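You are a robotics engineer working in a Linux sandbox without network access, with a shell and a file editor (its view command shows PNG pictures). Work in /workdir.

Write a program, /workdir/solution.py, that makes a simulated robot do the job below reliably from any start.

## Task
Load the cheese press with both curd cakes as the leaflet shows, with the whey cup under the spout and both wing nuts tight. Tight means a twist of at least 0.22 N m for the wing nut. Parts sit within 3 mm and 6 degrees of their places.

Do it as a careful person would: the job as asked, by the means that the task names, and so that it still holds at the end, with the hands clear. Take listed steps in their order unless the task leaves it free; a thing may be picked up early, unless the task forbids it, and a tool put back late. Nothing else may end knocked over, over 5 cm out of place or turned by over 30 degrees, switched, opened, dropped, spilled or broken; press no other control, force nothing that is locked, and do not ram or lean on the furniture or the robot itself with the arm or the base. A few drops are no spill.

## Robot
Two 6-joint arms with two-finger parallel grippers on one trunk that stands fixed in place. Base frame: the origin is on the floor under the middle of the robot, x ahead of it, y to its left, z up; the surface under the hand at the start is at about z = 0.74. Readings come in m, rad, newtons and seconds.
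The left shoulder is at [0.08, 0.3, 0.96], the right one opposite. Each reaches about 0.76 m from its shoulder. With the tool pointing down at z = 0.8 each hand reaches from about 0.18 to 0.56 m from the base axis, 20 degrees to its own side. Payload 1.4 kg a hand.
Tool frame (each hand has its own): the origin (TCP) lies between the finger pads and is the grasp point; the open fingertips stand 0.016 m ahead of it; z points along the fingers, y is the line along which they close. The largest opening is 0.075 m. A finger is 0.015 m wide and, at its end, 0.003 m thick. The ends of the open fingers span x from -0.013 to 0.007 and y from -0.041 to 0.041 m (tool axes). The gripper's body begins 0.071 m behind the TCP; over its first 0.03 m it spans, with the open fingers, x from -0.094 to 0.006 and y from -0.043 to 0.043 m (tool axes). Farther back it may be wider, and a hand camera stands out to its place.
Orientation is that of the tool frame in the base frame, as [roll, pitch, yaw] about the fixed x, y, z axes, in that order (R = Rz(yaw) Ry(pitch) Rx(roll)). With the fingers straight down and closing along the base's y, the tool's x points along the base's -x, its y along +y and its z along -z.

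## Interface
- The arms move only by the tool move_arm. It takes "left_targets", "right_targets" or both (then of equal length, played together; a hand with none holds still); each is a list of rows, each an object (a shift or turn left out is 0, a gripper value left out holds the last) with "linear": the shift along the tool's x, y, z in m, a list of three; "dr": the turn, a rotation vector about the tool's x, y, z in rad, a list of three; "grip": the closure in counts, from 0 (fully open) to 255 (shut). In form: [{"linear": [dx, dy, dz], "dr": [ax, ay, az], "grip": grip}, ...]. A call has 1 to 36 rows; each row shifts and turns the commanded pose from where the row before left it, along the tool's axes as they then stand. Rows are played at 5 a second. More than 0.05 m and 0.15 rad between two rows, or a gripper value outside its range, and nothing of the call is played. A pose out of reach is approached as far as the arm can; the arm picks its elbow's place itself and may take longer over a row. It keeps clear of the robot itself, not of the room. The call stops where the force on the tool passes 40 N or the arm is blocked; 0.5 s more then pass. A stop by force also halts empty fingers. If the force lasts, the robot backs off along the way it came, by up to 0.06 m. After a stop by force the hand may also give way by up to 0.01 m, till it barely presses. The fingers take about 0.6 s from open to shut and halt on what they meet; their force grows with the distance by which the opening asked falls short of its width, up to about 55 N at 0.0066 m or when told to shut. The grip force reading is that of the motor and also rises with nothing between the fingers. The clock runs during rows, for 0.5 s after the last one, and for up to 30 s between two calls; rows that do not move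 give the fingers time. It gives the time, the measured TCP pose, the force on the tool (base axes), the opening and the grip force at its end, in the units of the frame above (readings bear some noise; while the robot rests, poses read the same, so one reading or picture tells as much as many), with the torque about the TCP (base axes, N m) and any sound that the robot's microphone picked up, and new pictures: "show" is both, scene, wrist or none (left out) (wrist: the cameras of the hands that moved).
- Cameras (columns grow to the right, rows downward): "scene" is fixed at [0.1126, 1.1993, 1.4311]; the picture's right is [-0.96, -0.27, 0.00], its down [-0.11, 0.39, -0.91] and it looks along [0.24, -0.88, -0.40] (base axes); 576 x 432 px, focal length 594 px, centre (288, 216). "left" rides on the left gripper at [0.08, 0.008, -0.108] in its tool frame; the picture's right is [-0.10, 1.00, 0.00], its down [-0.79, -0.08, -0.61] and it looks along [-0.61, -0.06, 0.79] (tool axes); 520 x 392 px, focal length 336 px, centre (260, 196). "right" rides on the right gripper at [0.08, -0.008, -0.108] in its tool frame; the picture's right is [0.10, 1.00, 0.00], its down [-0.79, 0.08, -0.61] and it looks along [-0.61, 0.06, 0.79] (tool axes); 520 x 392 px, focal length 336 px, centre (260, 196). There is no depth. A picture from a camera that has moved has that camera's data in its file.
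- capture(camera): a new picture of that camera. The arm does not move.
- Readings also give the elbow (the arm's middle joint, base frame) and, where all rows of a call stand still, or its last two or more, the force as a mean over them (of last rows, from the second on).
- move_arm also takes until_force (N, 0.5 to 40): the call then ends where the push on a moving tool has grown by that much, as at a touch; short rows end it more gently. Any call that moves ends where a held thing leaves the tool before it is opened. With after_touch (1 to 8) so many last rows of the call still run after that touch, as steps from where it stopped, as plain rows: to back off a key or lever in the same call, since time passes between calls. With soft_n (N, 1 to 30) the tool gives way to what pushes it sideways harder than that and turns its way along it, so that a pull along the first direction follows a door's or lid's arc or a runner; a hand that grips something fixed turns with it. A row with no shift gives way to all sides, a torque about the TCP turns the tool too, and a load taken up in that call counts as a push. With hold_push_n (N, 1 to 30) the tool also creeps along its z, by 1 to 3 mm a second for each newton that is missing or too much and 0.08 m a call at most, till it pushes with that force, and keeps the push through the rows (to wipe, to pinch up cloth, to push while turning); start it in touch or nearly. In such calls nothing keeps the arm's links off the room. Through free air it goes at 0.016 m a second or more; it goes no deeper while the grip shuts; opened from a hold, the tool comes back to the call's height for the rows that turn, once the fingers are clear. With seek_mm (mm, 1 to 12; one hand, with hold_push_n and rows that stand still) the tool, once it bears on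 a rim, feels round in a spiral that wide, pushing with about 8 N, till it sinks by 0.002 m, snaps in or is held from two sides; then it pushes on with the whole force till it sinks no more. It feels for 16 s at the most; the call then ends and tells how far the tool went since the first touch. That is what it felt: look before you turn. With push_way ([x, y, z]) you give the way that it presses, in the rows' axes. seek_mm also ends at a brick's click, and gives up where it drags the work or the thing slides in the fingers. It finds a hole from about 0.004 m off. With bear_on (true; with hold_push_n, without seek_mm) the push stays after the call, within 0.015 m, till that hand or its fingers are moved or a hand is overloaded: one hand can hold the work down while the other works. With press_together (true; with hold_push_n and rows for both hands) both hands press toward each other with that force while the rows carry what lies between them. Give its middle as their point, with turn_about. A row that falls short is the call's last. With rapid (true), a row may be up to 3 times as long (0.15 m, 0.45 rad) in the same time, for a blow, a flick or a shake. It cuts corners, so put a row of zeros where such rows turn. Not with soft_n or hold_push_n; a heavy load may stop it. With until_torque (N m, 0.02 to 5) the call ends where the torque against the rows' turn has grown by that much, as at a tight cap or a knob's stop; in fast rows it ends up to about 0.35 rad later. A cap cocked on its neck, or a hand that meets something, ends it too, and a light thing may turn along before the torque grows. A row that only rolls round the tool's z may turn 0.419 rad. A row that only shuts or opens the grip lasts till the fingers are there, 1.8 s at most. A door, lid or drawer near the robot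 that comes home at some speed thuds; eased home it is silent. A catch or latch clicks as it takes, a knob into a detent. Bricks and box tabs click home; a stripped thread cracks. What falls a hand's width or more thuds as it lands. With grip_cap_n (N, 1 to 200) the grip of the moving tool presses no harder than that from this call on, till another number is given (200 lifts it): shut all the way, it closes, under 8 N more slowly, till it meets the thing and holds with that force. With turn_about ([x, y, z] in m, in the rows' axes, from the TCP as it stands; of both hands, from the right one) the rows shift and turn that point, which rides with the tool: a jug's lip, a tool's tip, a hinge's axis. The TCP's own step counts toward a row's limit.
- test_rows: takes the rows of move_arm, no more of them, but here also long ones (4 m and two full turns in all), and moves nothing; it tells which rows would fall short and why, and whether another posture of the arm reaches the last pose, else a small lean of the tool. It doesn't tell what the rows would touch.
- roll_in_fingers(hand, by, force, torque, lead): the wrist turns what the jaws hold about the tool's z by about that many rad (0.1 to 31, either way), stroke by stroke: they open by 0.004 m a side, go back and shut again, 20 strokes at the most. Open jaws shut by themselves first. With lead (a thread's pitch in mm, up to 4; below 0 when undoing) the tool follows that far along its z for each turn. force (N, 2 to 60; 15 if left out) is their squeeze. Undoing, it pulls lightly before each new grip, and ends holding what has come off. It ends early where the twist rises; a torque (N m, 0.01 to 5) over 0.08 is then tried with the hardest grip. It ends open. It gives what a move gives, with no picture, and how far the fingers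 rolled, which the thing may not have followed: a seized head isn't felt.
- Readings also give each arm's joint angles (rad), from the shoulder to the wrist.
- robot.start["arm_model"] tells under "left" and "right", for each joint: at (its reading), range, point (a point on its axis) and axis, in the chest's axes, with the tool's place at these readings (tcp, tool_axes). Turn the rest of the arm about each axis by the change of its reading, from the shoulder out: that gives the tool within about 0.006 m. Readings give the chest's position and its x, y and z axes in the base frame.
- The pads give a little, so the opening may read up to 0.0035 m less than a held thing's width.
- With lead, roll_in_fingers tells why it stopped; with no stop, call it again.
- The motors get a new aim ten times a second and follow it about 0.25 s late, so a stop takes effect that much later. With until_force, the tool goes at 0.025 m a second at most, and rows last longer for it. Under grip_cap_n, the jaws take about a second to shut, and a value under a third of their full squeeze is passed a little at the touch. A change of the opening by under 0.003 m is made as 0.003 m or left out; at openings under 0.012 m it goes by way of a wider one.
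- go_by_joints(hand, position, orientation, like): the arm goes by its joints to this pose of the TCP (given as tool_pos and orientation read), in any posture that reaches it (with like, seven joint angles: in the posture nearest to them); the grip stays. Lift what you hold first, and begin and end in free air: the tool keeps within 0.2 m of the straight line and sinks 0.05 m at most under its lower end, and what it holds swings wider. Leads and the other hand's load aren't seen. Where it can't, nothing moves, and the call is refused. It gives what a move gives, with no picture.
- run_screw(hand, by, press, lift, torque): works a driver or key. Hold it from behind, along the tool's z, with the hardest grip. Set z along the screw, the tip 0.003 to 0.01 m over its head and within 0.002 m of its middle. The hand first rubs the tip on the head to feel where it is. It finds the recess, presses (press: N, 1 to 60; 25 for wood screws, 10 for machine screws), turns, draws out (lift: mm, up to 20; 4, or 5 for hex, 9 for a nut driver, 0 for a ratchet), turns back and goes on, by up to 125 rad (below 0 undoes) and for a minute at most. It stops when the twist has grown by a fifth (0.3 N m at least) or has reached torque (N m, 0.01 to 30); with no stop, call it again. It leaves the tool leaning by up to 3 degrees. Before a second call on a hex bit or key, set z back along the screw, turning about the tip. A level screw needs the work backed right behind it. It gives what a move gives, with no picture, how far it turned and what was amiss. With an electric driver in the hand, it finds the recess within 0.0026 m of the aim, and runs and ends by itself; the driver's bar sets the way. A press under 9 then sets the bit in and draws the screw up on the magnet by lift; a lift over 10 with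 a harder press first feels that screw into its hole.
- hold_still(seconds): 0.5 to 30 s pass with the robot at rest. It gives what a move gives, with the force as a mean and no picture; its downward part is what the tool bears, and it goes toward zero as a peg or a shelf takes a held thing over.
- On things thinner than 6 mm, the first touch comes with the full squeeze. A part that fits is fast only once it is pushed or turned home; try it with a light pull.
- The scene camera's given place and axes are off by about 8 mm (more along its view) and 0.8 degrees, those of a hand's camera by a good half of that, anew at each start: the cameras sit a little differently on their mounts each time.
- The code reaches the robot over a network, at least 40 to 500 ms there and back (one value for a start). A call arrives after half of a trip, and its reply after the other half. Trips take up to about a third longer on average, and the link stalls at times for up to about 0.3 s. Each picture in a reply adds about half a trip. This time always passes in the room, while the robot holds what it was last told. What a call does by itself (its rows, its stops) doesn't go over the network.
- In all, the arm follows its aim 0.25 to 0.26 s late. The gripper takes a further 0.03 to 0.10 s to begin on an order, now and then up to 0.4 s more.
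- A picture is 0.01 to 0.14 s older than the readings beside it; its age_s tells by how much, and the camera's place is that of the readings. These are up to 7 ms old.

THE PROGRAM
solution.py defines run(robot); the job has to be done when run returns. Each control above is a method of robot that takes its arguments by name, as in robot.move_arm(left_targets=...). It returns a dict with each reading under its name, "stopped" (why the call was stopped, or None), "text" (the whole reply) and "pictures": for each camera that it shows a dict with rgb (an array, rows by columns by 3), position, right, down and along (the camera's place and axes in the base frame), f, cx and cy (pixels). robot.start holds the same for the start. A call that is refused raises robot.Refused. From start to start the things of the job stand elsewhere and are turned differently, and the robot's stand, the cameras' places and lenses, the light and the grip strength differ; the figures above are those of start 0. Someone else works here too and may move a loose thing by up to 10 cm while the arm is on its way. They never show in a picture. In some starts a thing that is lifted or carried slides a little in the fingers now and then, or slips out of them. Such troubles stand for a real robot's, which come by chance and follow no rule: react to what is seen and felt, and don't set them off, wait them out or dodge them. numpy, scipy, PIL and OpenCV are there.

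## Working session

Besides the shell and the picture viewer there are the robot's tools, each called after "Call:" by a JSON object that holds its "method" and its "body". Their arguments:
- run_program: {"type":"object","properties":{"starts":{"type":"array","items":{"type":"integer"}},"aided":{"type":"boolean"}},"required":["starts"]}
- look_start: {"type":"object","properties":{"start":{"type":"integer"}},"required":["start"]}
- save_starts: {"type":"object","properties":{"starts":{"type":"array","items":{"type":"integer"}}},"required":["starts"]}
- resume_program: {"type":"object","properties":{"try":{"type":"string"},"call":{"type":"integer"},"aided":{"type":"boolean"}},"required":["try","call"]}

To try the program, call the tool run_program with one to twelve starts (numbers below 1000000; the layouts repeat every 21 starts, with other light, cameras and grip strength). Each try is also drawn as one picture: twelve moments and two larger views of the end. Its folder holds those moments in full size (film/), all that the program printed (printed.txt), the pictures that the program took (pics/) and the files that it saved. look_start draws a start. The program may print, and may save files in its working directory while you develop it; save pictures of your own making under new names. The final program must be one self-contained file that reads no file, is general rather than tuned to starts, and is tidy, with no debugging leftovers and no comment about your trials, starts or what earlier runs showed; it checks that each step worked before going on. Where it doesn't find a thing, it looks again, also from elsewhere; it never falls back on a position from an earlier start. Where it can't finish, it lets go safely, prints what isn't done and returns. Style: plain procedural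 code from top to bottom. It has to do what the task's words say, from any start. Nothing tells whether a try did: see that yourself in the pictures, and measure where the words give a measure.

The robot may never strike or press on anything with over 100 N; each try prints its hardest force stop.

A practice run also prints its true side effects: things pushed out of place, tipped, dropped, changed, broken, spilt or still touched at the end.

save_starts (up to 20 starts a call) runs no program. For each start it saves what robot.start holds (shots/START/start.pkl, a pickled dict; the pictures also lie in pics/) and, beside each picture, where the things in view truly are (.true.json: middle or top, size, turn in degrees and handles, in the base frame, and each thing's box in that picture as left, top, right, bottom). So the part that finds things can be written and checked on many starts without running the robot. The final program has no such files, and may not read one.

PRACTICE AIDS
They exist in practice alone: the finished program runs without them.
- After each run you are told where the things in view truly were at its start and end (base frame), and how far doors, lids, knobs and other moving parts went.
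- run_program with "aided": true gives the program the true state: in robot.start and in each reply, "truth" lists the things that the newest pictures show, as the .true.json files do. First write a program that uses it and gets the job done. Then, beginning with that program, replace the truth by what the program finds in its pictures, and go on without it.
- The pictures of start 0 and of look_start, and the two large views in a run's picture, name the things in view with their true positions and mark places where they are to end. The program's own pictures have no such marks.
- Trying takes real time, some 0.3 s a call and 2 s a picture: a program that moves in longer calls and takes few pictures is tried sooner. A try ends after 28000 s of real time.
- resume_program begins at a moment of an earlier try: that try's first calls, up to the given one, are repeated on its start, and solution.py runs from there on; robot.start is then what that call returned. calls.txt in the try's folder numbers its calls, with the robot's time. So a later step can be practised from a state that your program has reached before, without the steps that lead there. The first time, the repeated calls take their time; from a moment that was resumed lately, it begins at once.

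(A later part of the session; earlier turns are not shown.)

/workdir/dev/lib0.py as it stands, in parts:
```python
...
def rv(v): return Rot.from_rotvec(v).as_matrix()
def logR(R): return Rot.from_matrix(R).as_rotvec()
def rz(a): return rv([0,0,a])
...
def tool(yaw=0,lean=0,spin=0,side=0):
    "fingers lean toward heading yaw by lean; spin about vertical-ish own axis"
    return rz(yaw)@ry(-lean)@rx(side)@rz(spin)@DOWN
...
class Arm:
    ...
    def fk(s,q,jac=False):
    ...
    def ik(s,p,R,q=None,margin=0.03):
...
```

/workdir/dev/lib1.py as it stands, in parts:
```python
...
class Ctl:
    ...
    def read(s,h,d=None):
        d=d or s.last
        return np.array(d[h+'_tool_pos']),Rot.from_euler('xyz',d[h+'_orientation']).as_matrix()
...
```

View /workdir/dev/z.png

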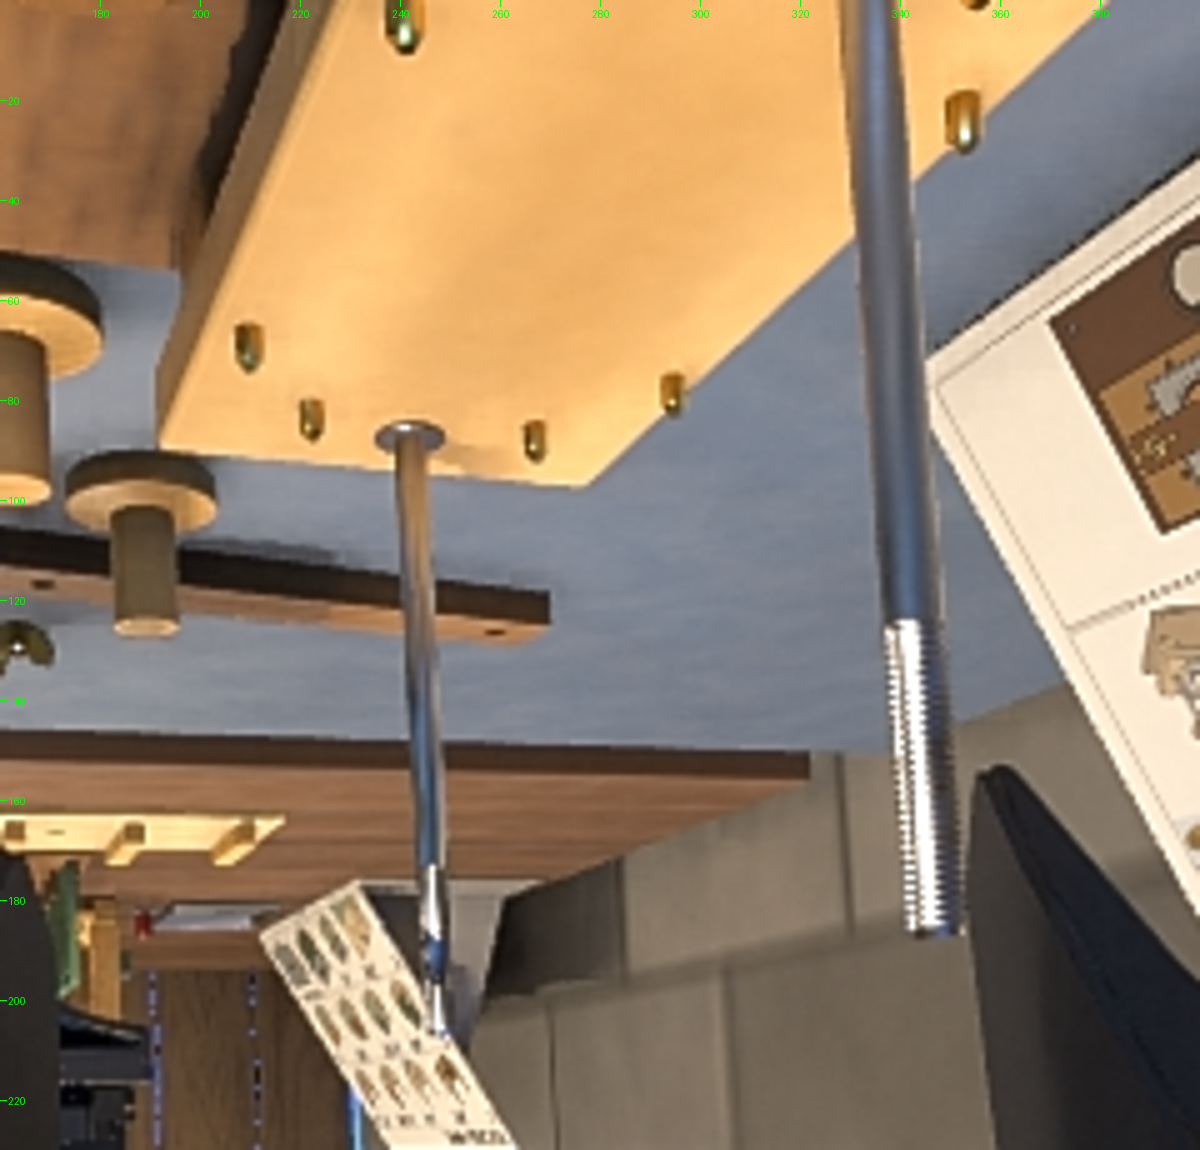

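View /workdir/dev/z2.png

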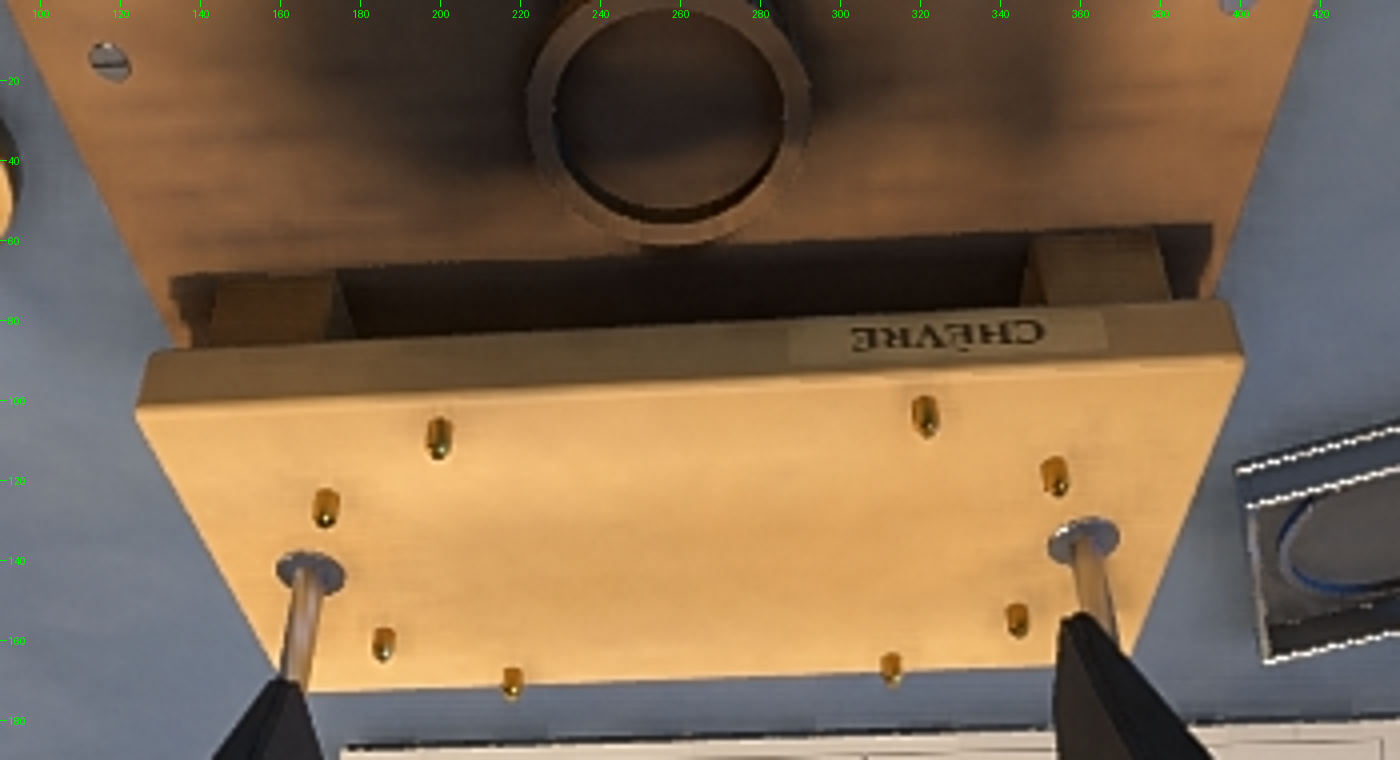

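View /workdir/dev/m.png

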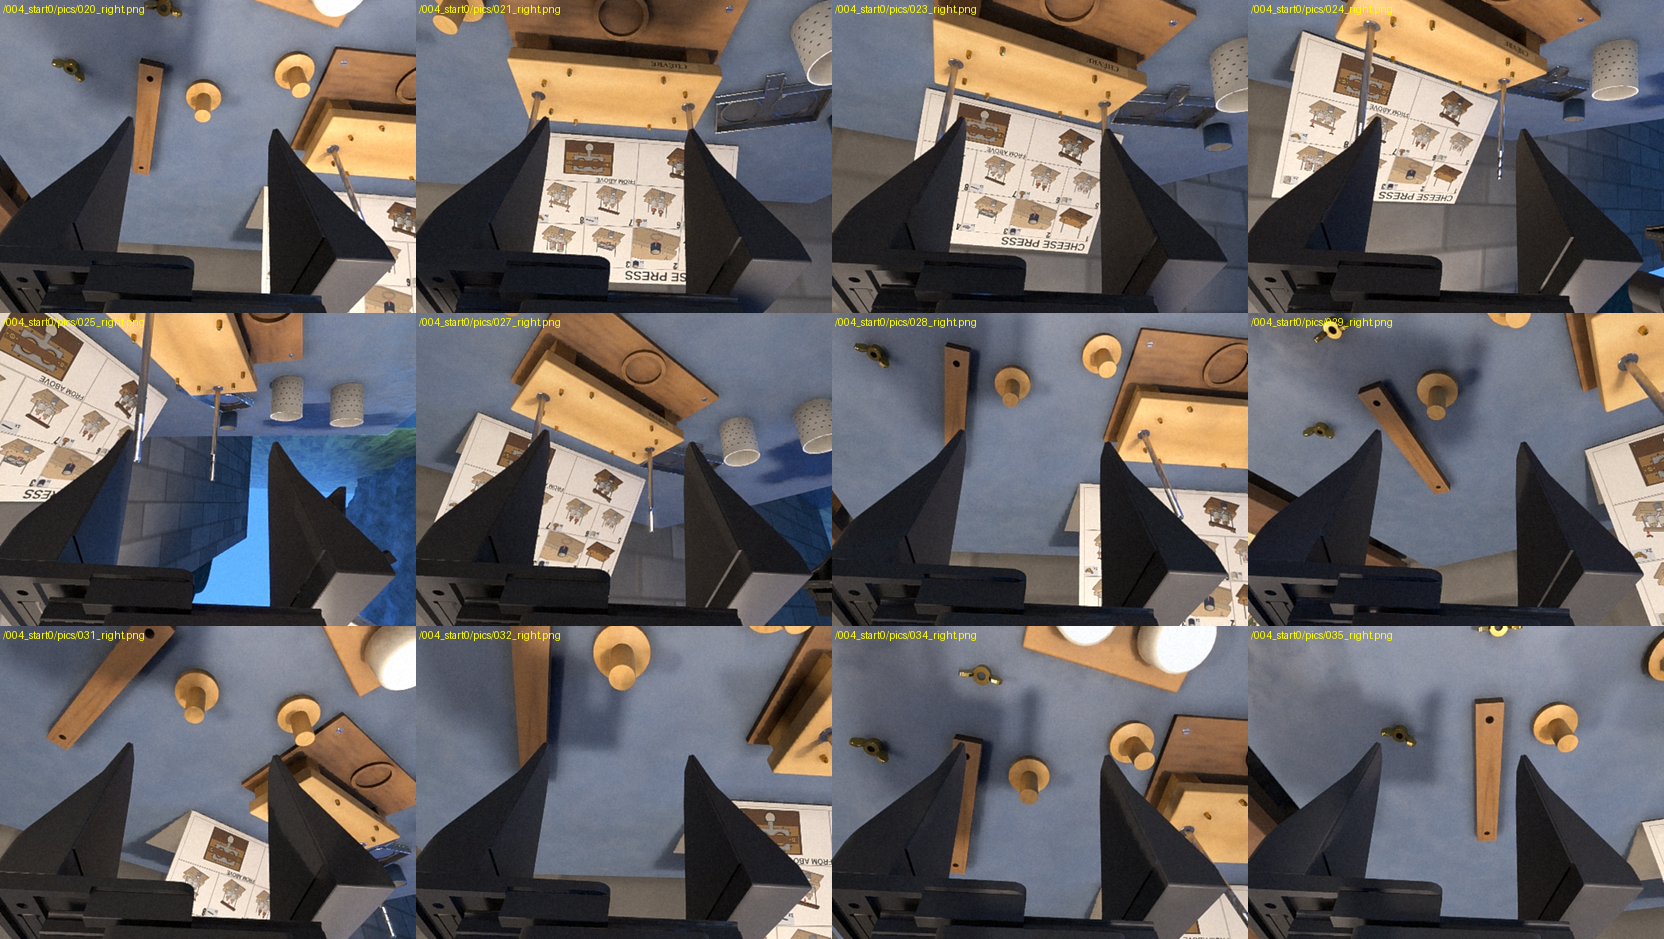

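```bash
cd /workdir; cat > dev/ba0.py <<'E'
from lib0 import *
import json
from scipy.optimize import least_squares
def cam(f):
    c=json.load(open(f)); R=np.array([c['right'],c['down'],c['along']]).T; U,_,V=np.linalg.svd(R); return U@V,np.array(c['position'])
D='/workdir/runs/004_start0/pics/'
names=dict(px=.53,py=.01,yaw=0,bx=.06,by=.125,bz=.80,bt=.018,sx0=-.12,sx1=.06,sy=.13,sz=.748,top=.95,thr=.91,ringx=-.09,ringz=.753,p1x=.045,p1y=.05,p2x=.025,p2y=.088,pz=.008)
def model(v):
    M={}
    for a,sa in (('f',-1),('b',1)):
        for b,sb in (('l',1),('r',-1)):
            M['bed'+a+b]=(sa*v['bx'],sb*v['by'],v['bz']); M['bedlo'+a+b]=(sa*v['bx'],sb*v['by'],v['bz']-v['bt'])
            M['base'+a+b]=(v['sx0'] if sa<0 else v['sx1'],sb*v['sy'],v['sz'])
            M['p1'+a+b]=(sa*v['p1x'],sb*v['p1y'],v['bz']+v['pz']/2);M['p2'+a+b]=(sa*v['p2x'],sb*v['p2y'],v['bz']+v['pz']/2)
            M['rod'+b]=(0,sb*.1,v['bz']+.001);M['top'+b]=(0,sb*.1,v['top']);M['thr'+b]=(0,sb*.1,v['thr'])
    M['ring']=(v['ringx'],0,v['ringz'])
    return {k:rz(v['yaw'])@np.array(p)+[v['px'],v['py'],0] for k,p in M.items()}
obs={'010_left':((100,0,4),dict(basefr=(138,374),basebl=(1213,326),bedfl=(1041,214),bedbl=(1207,481),bedfr=(314,603),bedbr=(546,737),bedlofl=(1031,158),bedlofr=(318,558),rodl=(1044,408),rodr=(487,658),topr=(460,1082),thrr=(468,957),ring=(531,243),p1fl=(793,388),p2fl=(951,380),p1fr=(479,551),p2fr=(454,618),p2br=(568,688),p1br=(679,683),p1bl=(969,570))),
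'008_left':((160,0,5),dict(bedfr=(162,443),bedbr=(585,487),bedlofr=(158,370),rodr=(410,437),topl=(934,936),thrl=(914,622),topr=(437,1035),thrr=(432,866),p1fr=(248,346),p2fr=(312,418),p2br=(534,440),p1br=(672,394),p1bl=(962,121))),
'004_left':((90,0,4),dict(bedfr=(135,412),bedfl=(1245,360),bedlofr=(152,352),bedlofl=(1226,298),rodr=(310,573),rodl=(1083,539),ring=(668,118),p1fr=(439,438),p1fl=(925,415),p2fr=(326,508),p2fl=(1055,476),p2br=(384,643),p2bl=(1017,619),p1br=(512,683),p1bl=(891,668)))}
keys=list(names)
def res(x):
    v=dict(zip(keys,x));M=model(v);r=[]
    for i,(k,((x0,y0,s),o)) in enumerate(obs.items()):
        R,t=cam(D+k+'.json');d=x[len(keys)+6*i:][:6]
        R=rv(d[3:])@R;t=t+d[:3]
        for n,uv in o.items():
            X=(M[n]-t)@R; r+=list(335.6*X[:2]/X[2]+[260,196]-(np.array(uv)/s+[x0,y0]))
        r+=list(d[:3]/0.01)+list(d[3:]/0.05)
    r.append((v['sz']-.748)/.002)
    return np.array(r)
s=least_squares(res,np.r_[list(names.values()),np.zeros(18)])
print({k:round(float(v),4) for k,v in zip(keys,s.x)});print(s.x[len(keys):].reshape(-1,6)*[1e3,1e3,1e3,57.3,57.3,57.3]);print(np.sqrt(np.mean(s.fun**2)))
E
cd dev; python3 ba0.py
```

```text
{'px': 0.528, 'py': 0.0007, 'yaw': -0.0336, 'bx': 0.0567, 'by': 0.1236, 'bz': 0.8029, 'bt': 0.0192, 'sx0': -0.1238, 'sx1': 0.0607, 'sy': 0.1342, 'sz': 0.7484, 'top': 0.9508, 'thr': 0.9107, 'ringx': -0.0899, 'ringz': 0.7554, 'p1x': 0.0492, 'p1y': 0.0549, 'p2x': 0.0278, 'p2y': 0.0873, 'pz': 0.0096}
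[[ 1.0876  0.7493 -4.0335 -1.7208  1.2812  0.3943]
 [-1.2899 -5.7484 -1.0785 -1.6047  1.7074 -0.1397]
 [ 0.2024  4.999  -5.3432 -1.708   0.9916  0.7896]]
0.28375969594164363
```

```bash
cd /workdir; cat > solution.py <<'E'
import sys,os; sys.path.insert(0,'/workdir/dev')
from lib1 import *
def run(robot):
    c=Ctl(robot)
    h='left';a=c.arm[h]
    rec=[]
    def goq(q,tag,**kw):
        p,R=a.fk(q)
        rows=c.rows(h,p,R)+[{'linear':[0,0,0]}]*kw.get('still',0)
        c.last=robot.move_arm(left_targets=rows); c.cmd[h]=(p,R)
        pm,Rm=c.read(h); qm,_=a.ik(pm,Rm,q,0)
        print(tag,c.last['time'],'cmd',(q-q0)*1e3,'meas',(qm-q0)*1e3,'F',c.last['left_contact_force'])
        rec.append((tag,q.copy(),qm,c.last))
    np.set_printoptions(precision=1)
    q0,e=a.ik(np.array([0.48,0.25,0.98]),tool(-0.3,0.55))
    goq(q0,'start',still=3)
    goq(q0,'again')
    for k,v in enumerate([5,10,15,20,25,30,35,40,42,44,46,48,50,40,30,20,10,0,-5,-10,-15,-20,-25,-30,-35,-40,0]):
        goq(q0+v*1e-3,'all')
    for j in range(6):
        for v in (40,-40,0):
            q=q0.copy();q[j]+=v*1e-3; goq(q,'j%d'%j)
    # decaying dither
    for sg in (1,-1):
      rows=[]
      for amp in (40,-34,28,-23,18,-14,10,-7,4,-2,0):
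        p,R=a.fk(q0+sg*amp*1e-3); rows+=c.rows(h,p,R,n=1)+[{'linear':[0,0,0]}]; c.cmd[h]=(p,R)
      robot.move_arm(left_targets=rows); goq(q0,'dither')
    pickle.dump(rec,open('rec.pkl','wb'))
E
python3 - <<'E'
import sys; sys.path.insert(0,'/workdir/dev')
from lib0 import *
L=pickle.load(open('/workdir/runs/004_start0/log.pkl','rb'))
np.set_printoptions(precision=1)
arm={h:Arm(L['start'],h) for h in ('left','right')};prev={h:arm[h].q0 for h in arm}
for e in L['log']:
    h=e['h'];qm=np.array(e['d'][h+'_joint angles'])[J];q,_=arm[h].ik(*e['cmd'],qm,0)
    p,R=arm[h].fk(qm);pm=np.array(e['d'][h+'_tool_pos']);Rm=Rot.from_euler('xyz',e['d'][h+'_orientation']).as_matrix()
    print(h[0],np.sign(q-prev[h]).astype(int),(qm-q)*1e3,'fk',(p-pm)*1e3,logR(R@Rm.T)*1e3);prev[h]=q
E
```

```text
l [ 1 -1 -1  1 -1  1] [ -2.2   6.8  33.7 -39.1  12.3 -12.1] fk [ 0.1 -0.4  0. ] [-0.9 -1.4  0.3]
l [ 1  1 -1 -1  1  1] [ -9.7 -22.4  23.2   8.  -22.4 -19.6] fk [-0.4 -0.  -0.1] [ 0.5  1.  -0.6]
l [-1 -1  1 -1 -1 -1] [  5.5  27.3 -20.9  27.2  14.5  13.7] fk [-0.1 -0.5  0.4] [-1.  -0.3 -0.9]
l [-1 -1  1 -1 -1 -1] [ 13.6  25.  -18.4  22.7  27.6  19.1] fk [ 0.1 -0.3 -0. ] [-1.   0.  -1.4]
l [-1  1 -1  1 -1 -1] [  5.3 -18.8  17.5 -27.7  22.5  23.9] fk [ 0.4 -0.1  0.7] [-1.  -2.7  0.8]
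l [ 1 -1  1  1  1  1] [-12.4  25.6  16.  -25.  -21.9 -23.5] fk [0.2 0.2 0.4] [-1.1 -0.5  0.9]
l [-1  1 -1  1  1  1] [  4.  -15.6  15.5 -16.2 -18.4 -14.5] fk [-0.1  0.  -0.5] [0.3 2.  1.1]
l [ 1  1  1 -1  1  1] [ -8.4 -23.3 -12.6  22.4 -21.7 -14.8] fk [-0.3 -0.4 -0.1] [-0.5  1.5 -1.3]
l [-1 -1  1 -1 -1 -1] [  5.1  -3.4   2.2 -24.2  17.6  15.1] fk [-0.1 -0.1  0. ] [-0.9  0.6  0.4]
l [ 1  1 -1 -1  1  1] [ -5.2 -21.   18.5  21.3 -18.7 -14. ] fk [-0.1  0.3 -0.2] [-0.2  0.2 -0.6]
l [ 1 -1  1  1 -1  1] [ -3.2  32.8 -24.9 -17.1 -17.7 -10. ] fk [ 0.1 -0.3 -0.3] [-0.8  0.3 -0.2]
l [-1  1 -1 -1  1  1] [  1.4 -19.2  19.3   9.7 -11.8 -10.5] fk [ 0.  -0.   0.2] [ 1.1 -0.4  0.5]
l [ 1 -1  1 -1 -1 -1] [ -6.3  25.4 -26.4  27.5 -13.7  23.8] fk [0.3 0.4 0.4] [ 0.5 -1.6  1.5]
r [-1 -1 -1  1 -1  1] [  4.9  39.8   1.9 -18.2   9.1  -9.2] fk [-0.  -0.  -0.3] [-0.1 -0.5  0.6]
r [ 1  1 -1 -1  1  1] [  4.2 -24.6  16.4  -4.2 -17.6  -6. ] fk [0.3 0.2 0.4] [ 2.1  0.  -0.8]
r [-1 -1  1 -1 -1 -1] [  8.4  30.3 -24.   33.1  19.2  17.5] fk [-0.3  0.1  0.1] [-0.2  0.8  0.6]
r [-1 -1  1 -1 -1 -1] [  7.7  25.1 -21.5  24.7  22.4  17. ] fk [0.  0.1 0.2] [1.1 1.2 1.2]
r [-1  1 -1  1 -1 -1] [  5.6 -22.1  21.9 -23.9  22.5  24.1] fk [-0.3 -0.  -0.6] [-0.6  2.6 -0.6]
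r [ 1 -1  1  1  1  1] [ -3.3  27.6  16.  -20.1 -24.1 -16.6] fk [0.4 0.4 0.8] [ 0.9 -1.9 -0.1]
r [-1  1 -1  1  1  1] [ 15.1 -17.7   9.7 -11.4 -17.6  -0.6] fk [ 0.1  0.3 -0.1] [0.9 0.3 1.1]
r [ 1  1  1 -1  1  1] [ -3.5 -21.4 -11.4  19.3 -22.  -13.1] fk [-0.1  0.2 -0.1] [ 0.5  0.5 -0.3]
r [-1 -1  1 -1 -1 -1] [ -0.7  -1.6   2.5 -17.4  17.5  13.2] fk [-0.6 -0.4 -0.2] [ 1.1  0.8 -1.3]
r [ 1  1 -1 -1  1  1] [ -5.  -16.1  12.8  23.1 -20.9 -14.1] fk [-0.1 -0.2 -0.1] [ 0.4  1.2 -1.1]
r [ 1 -1  1  1 -1  1] [ -7.1  30.8 -12.7 -21.2 -17.8 -10.1] fk [ 0.1 -0.2  0.2] [ 1.  -0.7 -2.6]
r [-1  1 -1 -1  1  1] [  1.5 -21.2  19.5   4.6 -10.9 -10.6] fk [-0.2  0.1  0.3] [-0.1 -0.7 -0.3]
r [ 1 -1  1 -1 -1 -1] [-10.2  28.4 -30.3  20.3 -13.9  16.8] fk [ 0.4 -0.   0.4] [ 0.7 -0.7 -0.3]
```

Call:
{"method": "run_program", "body": {"starts": [0]}}

```text
start 0: the program crashed; ended at 47 s after 48 calls; force stops 0; side effects: none; picture: runs/005_start0/film.png
truly, at the start (base frame, m): whey pan middle [0.579, 0.25, 0.749], turned -70.0 degrees; cheese mould middle [0.331, 0.287, 0.775], turned -122.0 degrees; curd cake middle [0.337, -0.179, 0.774], turned -101.0 degrees; wooden follower middle [0.45, -0.178, 0.767], turned -63.0 degrees; cheese mould middle [0.442, 0.234, 0.775], turned -88.0 degrees; curd cake middle [0.321, -0.262, 0.774], turned -101.0 degrees; wooden follower middle [0.504, -0.297, 0.767], turned -80.0 degrees; pressure bar middle [0.576, -0.388, 0.748], turned -9.0 degrees; whey cup middle [0.605, 0.403, 0.762], turned -64.0 degrees; wing nut middle [0.477, -0.482, 0.751], turned -127.0 degrees; wing nut middle [0.386, -0.352, 0.751], turned -98.0 degrees; curd board middle [0.329, -0.22, 0.746], turned -101.0 degrees
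truly, at the end (base frame, m): whey pan middle [0.579, 0.25, 0.749], turned -70.0 degrees; cheese mould middle [0.331, 0.287, 0.775], turned -122.0 degrees; curd cake middle [0.337, -0.179, 0.774], turned -101.0 degrees; wooden follower middle [0.45, -0.178, 0.767], turned -63.0 degrees; cheese mould middle [0.442, 0.234, 0.775], turned -88.0 degrees; curd cake middle [0.321, -0.262, 0.774], turned -101.0 degrees; wooden follower middle [0.504, -0.297, 0.767], turned -80.0 degrees; pressure bar middle [0.576, -0.388, 0.748], turned -9.0 degrees; whey cup middle [0.605, 0.403, 0.762], turned -64.0 degrees; wing nut middle [0.477, -0.482, 0.751], turned -127.0 degrees; wing nut middle [0.386, -0.352, 0.751], turned -98.0 degrees; curd board middle [0.329, -0.22, 0.746], turned -101.0 degrees; press leaflet middle [0.818, 0.058, 0.873], turned -90.0 degrees
 0. 0. 0. 0.] meas [ -8.3 -11.8  -8.9 -12.7 -13.  -15.5] F [1.2, -0.3, 1.9]
j0 29.9 cmd [40.  0.  0.  0.  0.  0.] meas [ 33.7 -11.3   1.4 -12.3 -12.8 -11.8] F [0.7, 0.2, 0.2]
j0 31.0 cmd [-40.   0.   0.   0.   0.   0.] meas [-36.3 -10.7   0.7 -10.1 -12.8 -12.9] F [1.1, -0.5, 0.3]
j0 31.9 cmd [0. 0. 0. 0. 0. 0.] meas [ -7.3 -10.6  -0.2  -9.6 -11.7  -7.8] F [2.0, 0.2, 1.3]
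j1 32.8 cmd [ 0. 40.  0.  0.  0.  0.] meas [ -7.4  11.9   2.1 -11.3 -14.1  -9.7] F [-0.3, 1.0, 1.7]
j1 33.9 cmd [  0. -40.   0.   0.   0.   0.] meas [ -6.9  -2.6  -0.8  -9.5 -12.7  -9.2] F [1.6, 1.4, -1.5]
j1 34.9 cmd [0. 0. 0. 0. 0. 0.] meas [ -6.7  -2.6  -2.   -8.4 -12.6  -9. ] F [1.0, 0.9, 0.7]
j2 35.8 cmd [ 0.  0. 40.  0.  0.  0.] meas [ -7.2  -4.6  18.1 -10.9 -14.   -9.5] F [1.6, 0.4, 1.0]
j2 36.9 cmd [  0.   0. -40.   0.   0.   0.] meas [ -7.2  -3.2 -23.6  -9.5 -13.6  -9.1] F [-2.1, 1.7, -1.0]
j2 37.8 cmd [0. 0. 0. 0. 0. 0.] meas [ -6.6  -3.6 -22.4 -10.5 -13.3  -8.7] F [0.3, 0.3, 0.3]
j3 38.8 cmd [ 0.  0.  0. 40.  0.  0.] meas [ -5.8  -3.9 -18.3  10.1 -12.5  -9.2] F [0.9, 0.5, 1.1]
j3 39.9 cmd [  0.   0.   0. -40.   0.   0.] meas [ -6.3  -3.  -19.8  -8.2 -14.4  -9.1] F [1.2, 0.8, 1.1]
j3 40.9 cmd [0. 0. 0. 0. 0. 0.] meas [ -6.7  -3.5 -19.  -15.7 -14.8 -10.2] F [0.0, 0.0, 0.7]
j4 41.8 cmd [ 0.  0.  0.  0. 40.  0.] meas [ -6.9  -4.8 -16.2 -17.5  13.5 -10.4] F [0.4, 0.1, 0.2]
j4 42.7 cmd [  0.   0.   0.   0. -40.   0.] meas [ -5.9  -3.3 -18.2 -15.7  -9.1  -9.6] F [0.7, 0.2, 1.7]
j4 43.6 cmd [0. 0. 0. 0. 0. 0.] meas [ -5.5  -4.1 -15.  -17.7 -11.8  -9.4] F [-0.2, 0.1, 1.6]
j5 44.5 cmd [ 0.  0.  0.  0.  0. 40.] meas [ -5.9  -4.  -12.1 -15.7 -12.3  23.1] F [1.5, 0.4, 0.6]
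j5 45.5 cmd [  0.   0.   0.   0.   0. -40.] meas [ -4.3  -3.  -12.3 -16.4 -11.3 -10.6] F [1.2, 0.5, 0.3]
j5 46.5 cmd [0. 0. 0. 0. 0. 0.] meas [ -4.5  -3.2 -11.7 -16.8 -11.7 -14.2] F [0.1, 0.9, 1.5]
Traceback (most recent call last):
  File "solution.py", line 28, in run
    robot.move_arm(left_targets=rows); goq(q0,'dither')
    ~~~~~~~~~~~~~~^^^^^^^^^^^^^^^^^^^
Refused: row 3 steps farther than a row can; nothing moved
```

```bash
cd /workdir; head -30 runs/005_start0/printed.txt
```

```text
start 2.4 cmd [0. 0. 0. 0. 0. 0.] meas [-8.  27.1 22.1 21.6 21.4 16.3] F [1.0, 0.2, -1.5]
again 3.3 cmd [0. 0. 0. 0. 0. 0.] meas [-7.9 26.5 22.2 20.9 21.3 16.6] F [0.5, 0.1, -0.7]
all 4.3 cmd [5. 5. 5. 5. 5. 5.] meas [-3.  26.8 22.4 18.5 20.9 16.6] F [1.5, 0.7, -0.8]
all 5.3 cmd [10. 10. 10. 10. 10. 10.] meas [-2.5 26.9 22.3 18.4 21.2 17.1] F [0.3, 0.7, 0.5]
all 6.2 cmd [15. 15. 15. 15. 15. 15.] meas [ 5.1 26.7 22.6 18.3 21.4 17.6] F [1.2, 1.3, -0.4]
all 7.2 cmd [20. 20. 20. 20. 20. 20.] meas [11.8 28.  20.3 21.1 22.5 18.9] F [0.8, 0.3, -0.5]
all 8.1 cmd [25. 25. 25. 25. 25. 25.] meas [13.4 28.  20.7 20.7 22.4 18.6] F [0.0, 1.4, -0.6]
all 9.0 cmd [30. 30. 30. 30. 30. 30.] meas [20.3 27.1 23.6 18.4 25.2 20.3] F [1.6, 0.1, 0.4]
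all 10.0 cmd [35. 35. 35. 35. 35. 35.] meas [24.7 28.4 22.5 20.1 25.5 24.1] F [0.2, 0.8, 0.0]
all 10.9 cmd [40. 40. 40. 40. 40. 40.] meas [32.5 28.6 21.3 22.2 25.3 29.1] F [-0.7, 0.3, 0.9]
all 11.9 cmd [42. 42. 42. 42. 42. 42.] meas [33.1 29.4 26.5 22.1 26.5 29.3] F [0.5, 0.2, -0.6]
all 12.9 cmd [44. 44. 44. 44. 44. 44.] meas [37.2 29.2 29.3 20.2 28.1 30.2] F [0.0, 1.0, 1.0]
all 13.8 cmd [46. 46. 46. 46. 46. 46.] meas [37.8 27.7 31.1 24.6 30.4 33.1] F [-0.9, -0.2, 1.0]
all 14.7 cmd [48. 48. 48. 48. 48. 48.] meas [39.4 29.9 33.9 28.4 32.7 36.6] F [0.9, 0.2, 1.7]
all 15.6 cmd [50. 50. 50. 50. 50. 50.] meas [44.1 33.1 33.9 31.1 34.3 37.7] F [-0.6, 0.5, 0.2]
all 16.5 cmd [40. 40. 40. 40. 40. 40.] meas [42.6 34.5 34.1 32.8 32.5 37.1] F [-1.2, -0.6, -0.5]
all 17.5 cmd [30. 30. 30. 30. 30. 30.] meas [38.2 33.1 34.7 31.6 32.  36.8] F [1.0, -0.4, 0.3]
all 18.4 cmd [20. 20. 20. 20. 20. 20.] meas [29.2 31.8 36.5 29.2 30.9 35.1] F [0.2, -0.6, -0.4]
all 19.3 cmd [10. 10. 10. 10. 10. 10.] meas [19.9 32.3 33.2 31.4 28.6 28.6] F [0.9, -0.4, -1.3]
all 20.2 cmd [0. 0. 0. 0. 0. 0.] meas [14.3 26.6 24.7 27.8 26.3 18.6] F [-1.0, -0.5, -1.8]
all 21.1 cmd [-5. -5. -5. -5. -5. -5.] meas [ 0.8 23.6 17.4 26.2 11.9  9.4] F [0.2, -0.3, -1.8]
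all 22.0 cmd [-10. -10. -10. -10. -10. -10.] meas [-3.  16.7 16.2 15.4  9.   7.7] F [0.7, -0.8, -1.8]
all 22.9 cmd [-15. -15. -15. -15. -15. -15.] meas [-9.5 15.9  6.7 13.2 -0.4 -2.1] F [-0.2, -0.8, -1.6]
all 24.1 cmd [-20. -20. -20. -20. -20. -20.] meas [-12.5   9.    4.4   3.9  -5.2  -6.2] F [0.8, -1.1, -0.9]
all 25.0 cmd [-25. -25. -25. -25. -25. -25.] meas [-13.3   6.2  -5.1   2.8  -5.1  -7.2] F [0.0, -1.2, -1.4]
all 25.9 cmd [-30. -30. -30. -30. -30. -30.] meas [-22.9  -7.5  -2.9  -8.8 -12.4 -14.3] F [0.1, -0.1, -0.6]
all 26.9 cmd [-35. -35. -35. -35. -35. -35.] meas [-24.4  -7.5  -7.   -9.2 -15.3 -16.7] F [0.1, -1.6, -1.1]
all 27.9 cmd [-40. -40. -40. -40. -40. -40.] meas [-26.9 -12.5 -14.9  -8.4 -16.7 -21.4] F [0.2, -0.8, -1.9]
all 29.0 cmd [0. 0. 0. 0. 0. 0.] meas [ -8.3 -11.8  -8.9 -12.7 -13.  -15.5] F [1.2, -0.3, 1.9]
j0 29.9 cmd [40.  0.  0.  0.  0.  0.] meas [ 33.7 -11.3   1.4 -12.3 -12.8 -11.8] F [0.7, 0.2, 0.2]
```

```bash
cd /workdir; cat > solution.py <<'E'
import sys,os; sys.path.insert(0,'/workdir/dev')
from lib1 import *
def run(robot):
    c=Ctl(robot)
    h='left';a=c.arm[h]
    rec=[]
    def note(tag,q):
        pm,Rm=c.read(h); qm,_=a.ik(pm,Rm,q,0)
        print(tag,c.last['time'],'cmd',(q-q0)*1e3,'meas',(qm-q0)*1e3,'j',(c.q(h)-q0)*1e3,'dp',(pm-a.fk(q0)[0])*1e3)
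        rec.append((tag,q.copy(),qm,c.last))
    def path(qs,tag):
        rows=[]
        for q in qs:
            p,R=a.fk(q); rows+=c.rows(h,p,R,step=0.049,ang=0.149); c.cmd[h]=(p,R)
        c.last=robot.move_arm(left_targets=rows); note(tag,qs[-1])
    np.set_printoptions(precision=1)
    q0,e=a.ik(np.array([0.48,0.25,0.98]),tool(-0.3,0.55))
    B=np.array([9,24,18,21,19,14])*1e-3
    path([q0],'start')
    for k in range(3):
        c.last=robot.hold_still(seconds=3); note('hold',q0)
    for sg in (1,-1,1,-1):
        path([q0+sg*B*x for x in (2,2,-1.7,-1.7,1.45,1.45,-1.3,-1.3,1.15,1.15,-1.05,-1.05,.95,.95,-.85,-.85,.7,.7,-.5,-.5,0)],'dither2')
    for sg in (1,-1,1,-1):
        path([q0+sg*B*x*(-1)**i for i,x in enumerate(np.linspace(2.2,0.3,20))]+[q0],'dither1')
    for k in range(1,9):
        q=q0+k*2e-3
        path([q+B*x*(-1)**i for i,x in enumerate(np.linspace(2.2,0.3,20))]+[q],'dither1step')
    for k in range(3):
        path([q0-3*B,q0-3*B,q0-3*B]+[q0+B*x for x in np.linspace(-1,1,8)],'slowup')
    for k in range(1,16):
        path([q0+B+k*1e-3],'creep')
    for k in range(3):
        path([q0+3*B,q0+3*B,q0+3*B]+[q0-B*x for x in np.linspace(-1,1,8)],'slowdown')
    for k in range(1,12):
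        path([q0+B+k*1e-3,q0+B+k*1e-3,q0],'pulse')
    pickle.dump(rec,open('rec.pkl','wb'))
E
```

```text
(no output)
```

Call:
{"method": "run_program", "body": {"starts": [0], "aided": true}}

```text
start 0: the program ran to its end; ended at 171 s after 52 calls; force stops 0; side effects: none; picture: runs/006_start0/film.png
truly, at the start (base frame, m): whey pan middle [0.579, 0.25, 0.749], turned -70.0 degrees; cheese mould middle [0.331, 0.287, 0.775], turned -122.0 degrees; curd cake middle [0.337, -0.179, 0.774], turned -101.0 degrees; wooden follower middle [0.45, -0.178, 0.767], turned -63.0 degrees; cheese mould middle [0.442, 0.234, 0.775], turned -88.0 degrees; curd cake middle [0.321, -0.262, 0.774], turned -101.0 degrees; wooden follower middle [0.504, -0.297, 0.767], turned -80.0 degrees; pressure bar middle [0.576, -0.388, 0.748], turned -9.0 degrees; whey cup middle [0.605, 0.403, 0.762], turned -64.0 degrees; wing nut middle [0.477, -0.482, 0.751], turned -127.0 degrees; wing nut middle [0.386, -0.352, 0.751], turned -98.0 degrees; curd board middle [0.329, -0.22, 0.746], turned -101.0 degrees
truly, at the end (base frame, m): whey pan middle [0.579, 0.25, 0.749], turned -70.0 degrees; cheese mould middle [0.331, 0.287, 0.775], turned -122.0 degrees; curd cake middle [0.337, -0.179, 0.774], turned -101.0 degrees; wooden follower middle [0.45, -0.178, 0.767], turned -63.0 degrees; cheese mould middle [0.442, 0.234, 0.775], turned -88.0 degrees; curd cake middle [0.321, -0.262, 0.774], turned -101.0 degrees; wooden follower middle [0.504, -0.297, 0.767], turned -80.0 degrees; pressure bar middle [0.576, -0.388, 0.748], turned -9.0 degrees; whey cup middle [0.605, 0.403, 0.762], turned -64.0 degrees; wing nut middle [0.477, -0.482, 0.751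], turned -127.0 degrees; wing nut middle [0.386, -0.352, 0.751], turned -98.0 degrees; curd board middle [0.329, -0.22, 0.746], turned -101.0 degrees; press leaflet middle [0.818, 0.058, 0.873], turned -90.0 degrees
ep 143.3 cmd [20. 35. 29. 32. 30. 25.] meas [14.6 10.7 30.1 -1.4 13.8 16.1] j [15.1 11.1 30.8 -2.8 13.  14.7] dp [ -7.5  -3.8 -14.3]
creep 144.2 cmd [21. 36. 30. 33. 31. 26.] meas [15.2  9.9 31.9 -2.6 15.  18.3] j [15.1 11.1 31.8 -1.8 14.  16.7] dp [ -7.7  -3.9 -14.5]
creep 145.2 cmd [22. 37. 31. 34. 32. 27.] meas [14.8 10.7 36.  -2.2 13.6 17.5] j [15.1 11.1 35.8 -1.8 14.  16.7] dp [ -8.8  -3.8 -16.2]
creep 146.1 cmd [23. 38. 32. 35. 33. 28.] meas [15.1 11.6 35.  -1.1 13.9 17.7] j [15.1 11.1 37.8 -1.8 14.  16.7] dp [ -8.8  -3.9 -16.3]
creep 147.0 cmd [24. 39. 33. 36. 34. 29.] meas [17.7 10.9 38.2  3.5 14.4 17.6] j [18.1 12.1 35.8  5.2 14.  16.7] dp [-10.8  -4.7 -17.4]
slowdown 150.0 cmd [ -9. -24. -18. -21. -19. -14.] meas [ 0.  -4.1  9.7 -3.3  3.9  4.4] j [-0.9 -2.9  5.8  0.2  2.   2.7] dp [-1.6  0.6 -1.4]
slowdown 153.1 cmd [ -9. -24. -18. -21. -19. -14.] meas [ 2.5 -5.3 12.2 -7.2  1.5  5.1] j [ 3.1 -4.9 12.8 -8.8  2.   4.7] dp [-1.5 -0.9 -1.4]
slowdown 156.2 cmd [ -9. -24. -18. -21. -19. -14.] meas [ 7.9 -4.5 17.1 -2.8  8.2  7. ] j [ 8.1 -2.9 17.8 -4.8  9.   7.7] dp [-3.8 -1.9 -3.8]
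pulse 157.5 cmd [0. 0. 0. 0. 0. 0.] meas [ 9.  -2.8 18.6 -4.8  6.9  7.8] j [10.1 -1.9 17.8 -2.8  9.   7.7] dp [-3.8 -2.6 -4.8]
pulse 158.8 cmd [0. 0. 0. 0. 0. 0.] meas [ 8.4 -2.  17.7 -4.   8.8  8.9] j [ 8.1 -1.9 17.8 -2.8  9.   7.7] dp [-3.7 -2.1 -4.9]
pulse 160.1 cmd [0. 0. 0. 0. 0. 0.] meas [ 6.8 -0.3 16.4 -3.   7.   7.4] j [ 8.1 -1.9 16.8 -2.8  9.   7.7] dp [-3.5 -1.7 -5.2]
pulse 161.4 cmd [0. 0. 0. 0. 0. 0.] meas [ 6.8 -0.2 17.9 -4.6  7.   7.4] j [ 8.1  0.1 16.8 -2.8  9.   7.7] dp [-3.5 -1.7 -5.6]
pulse 162.8 cmd [0. 0. 0. 0. 0. 0.] meas [ 7.8  1.7 17.9 -4.7  7.9  8.1] j [ 8.1  2.1 16.8 -2.8  9.   7.7] dp [-3.5 -2.  -6.4]
pulse 164.1 cmd [0. 0. 0. 0. 0. 0.] meas [ 8.1  1.3 22.4 -3.8  8.9  9.6] j [ 8.1  2.1 21.8 -2.8  9.   7.7] dp [-4.8 -1.9 -7.8]
pulse 165.5 cmd [0. 0. 0. 0. 0. 0.] meas [12.   3.7 23.1 -4.9  8.7 15.4] j [11.1  4.1 21.8 -2.8  9.  14.7] dp [-5.  -3.8 -8.9]
pulse 166.9 cmd [0. 0. 0. 0. 0. 0.] meas [11.8  3.2 23.3 -4.6  8.5 15.2] j [11.1  4.1 21.8 -2.8  9.  14.7] dp [-5.1 -3.7 -8.8]
pulse 168.2 cmd [0. 0. 0. 0. 0. 0.] meas [10.7  3.4 22.1 -0.5  8.5 15.6] j [10.1  4.1 21.8  0.2  7.  14.7] dp [-5.7 -3.2 -8.8]
pulse 169.5 cmd [0. 0. 0. 0. 0. 0.] meas [10.9  3.6 21.6  1.8  8.9 15.7] j [10.1  4.1 21.8  2.2  9.  14.7] dp [-6.1 -3.2 -8.9]
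pulse 170.8 cmd [0. 0. 0. 0. 0. 0.] meas [10.7  4.  21.9  1.1  8.8 15.4] j [10.1  4.1 21.8  2.2  9.  14.7] dp [-6.  -3.1 -9.1]
```

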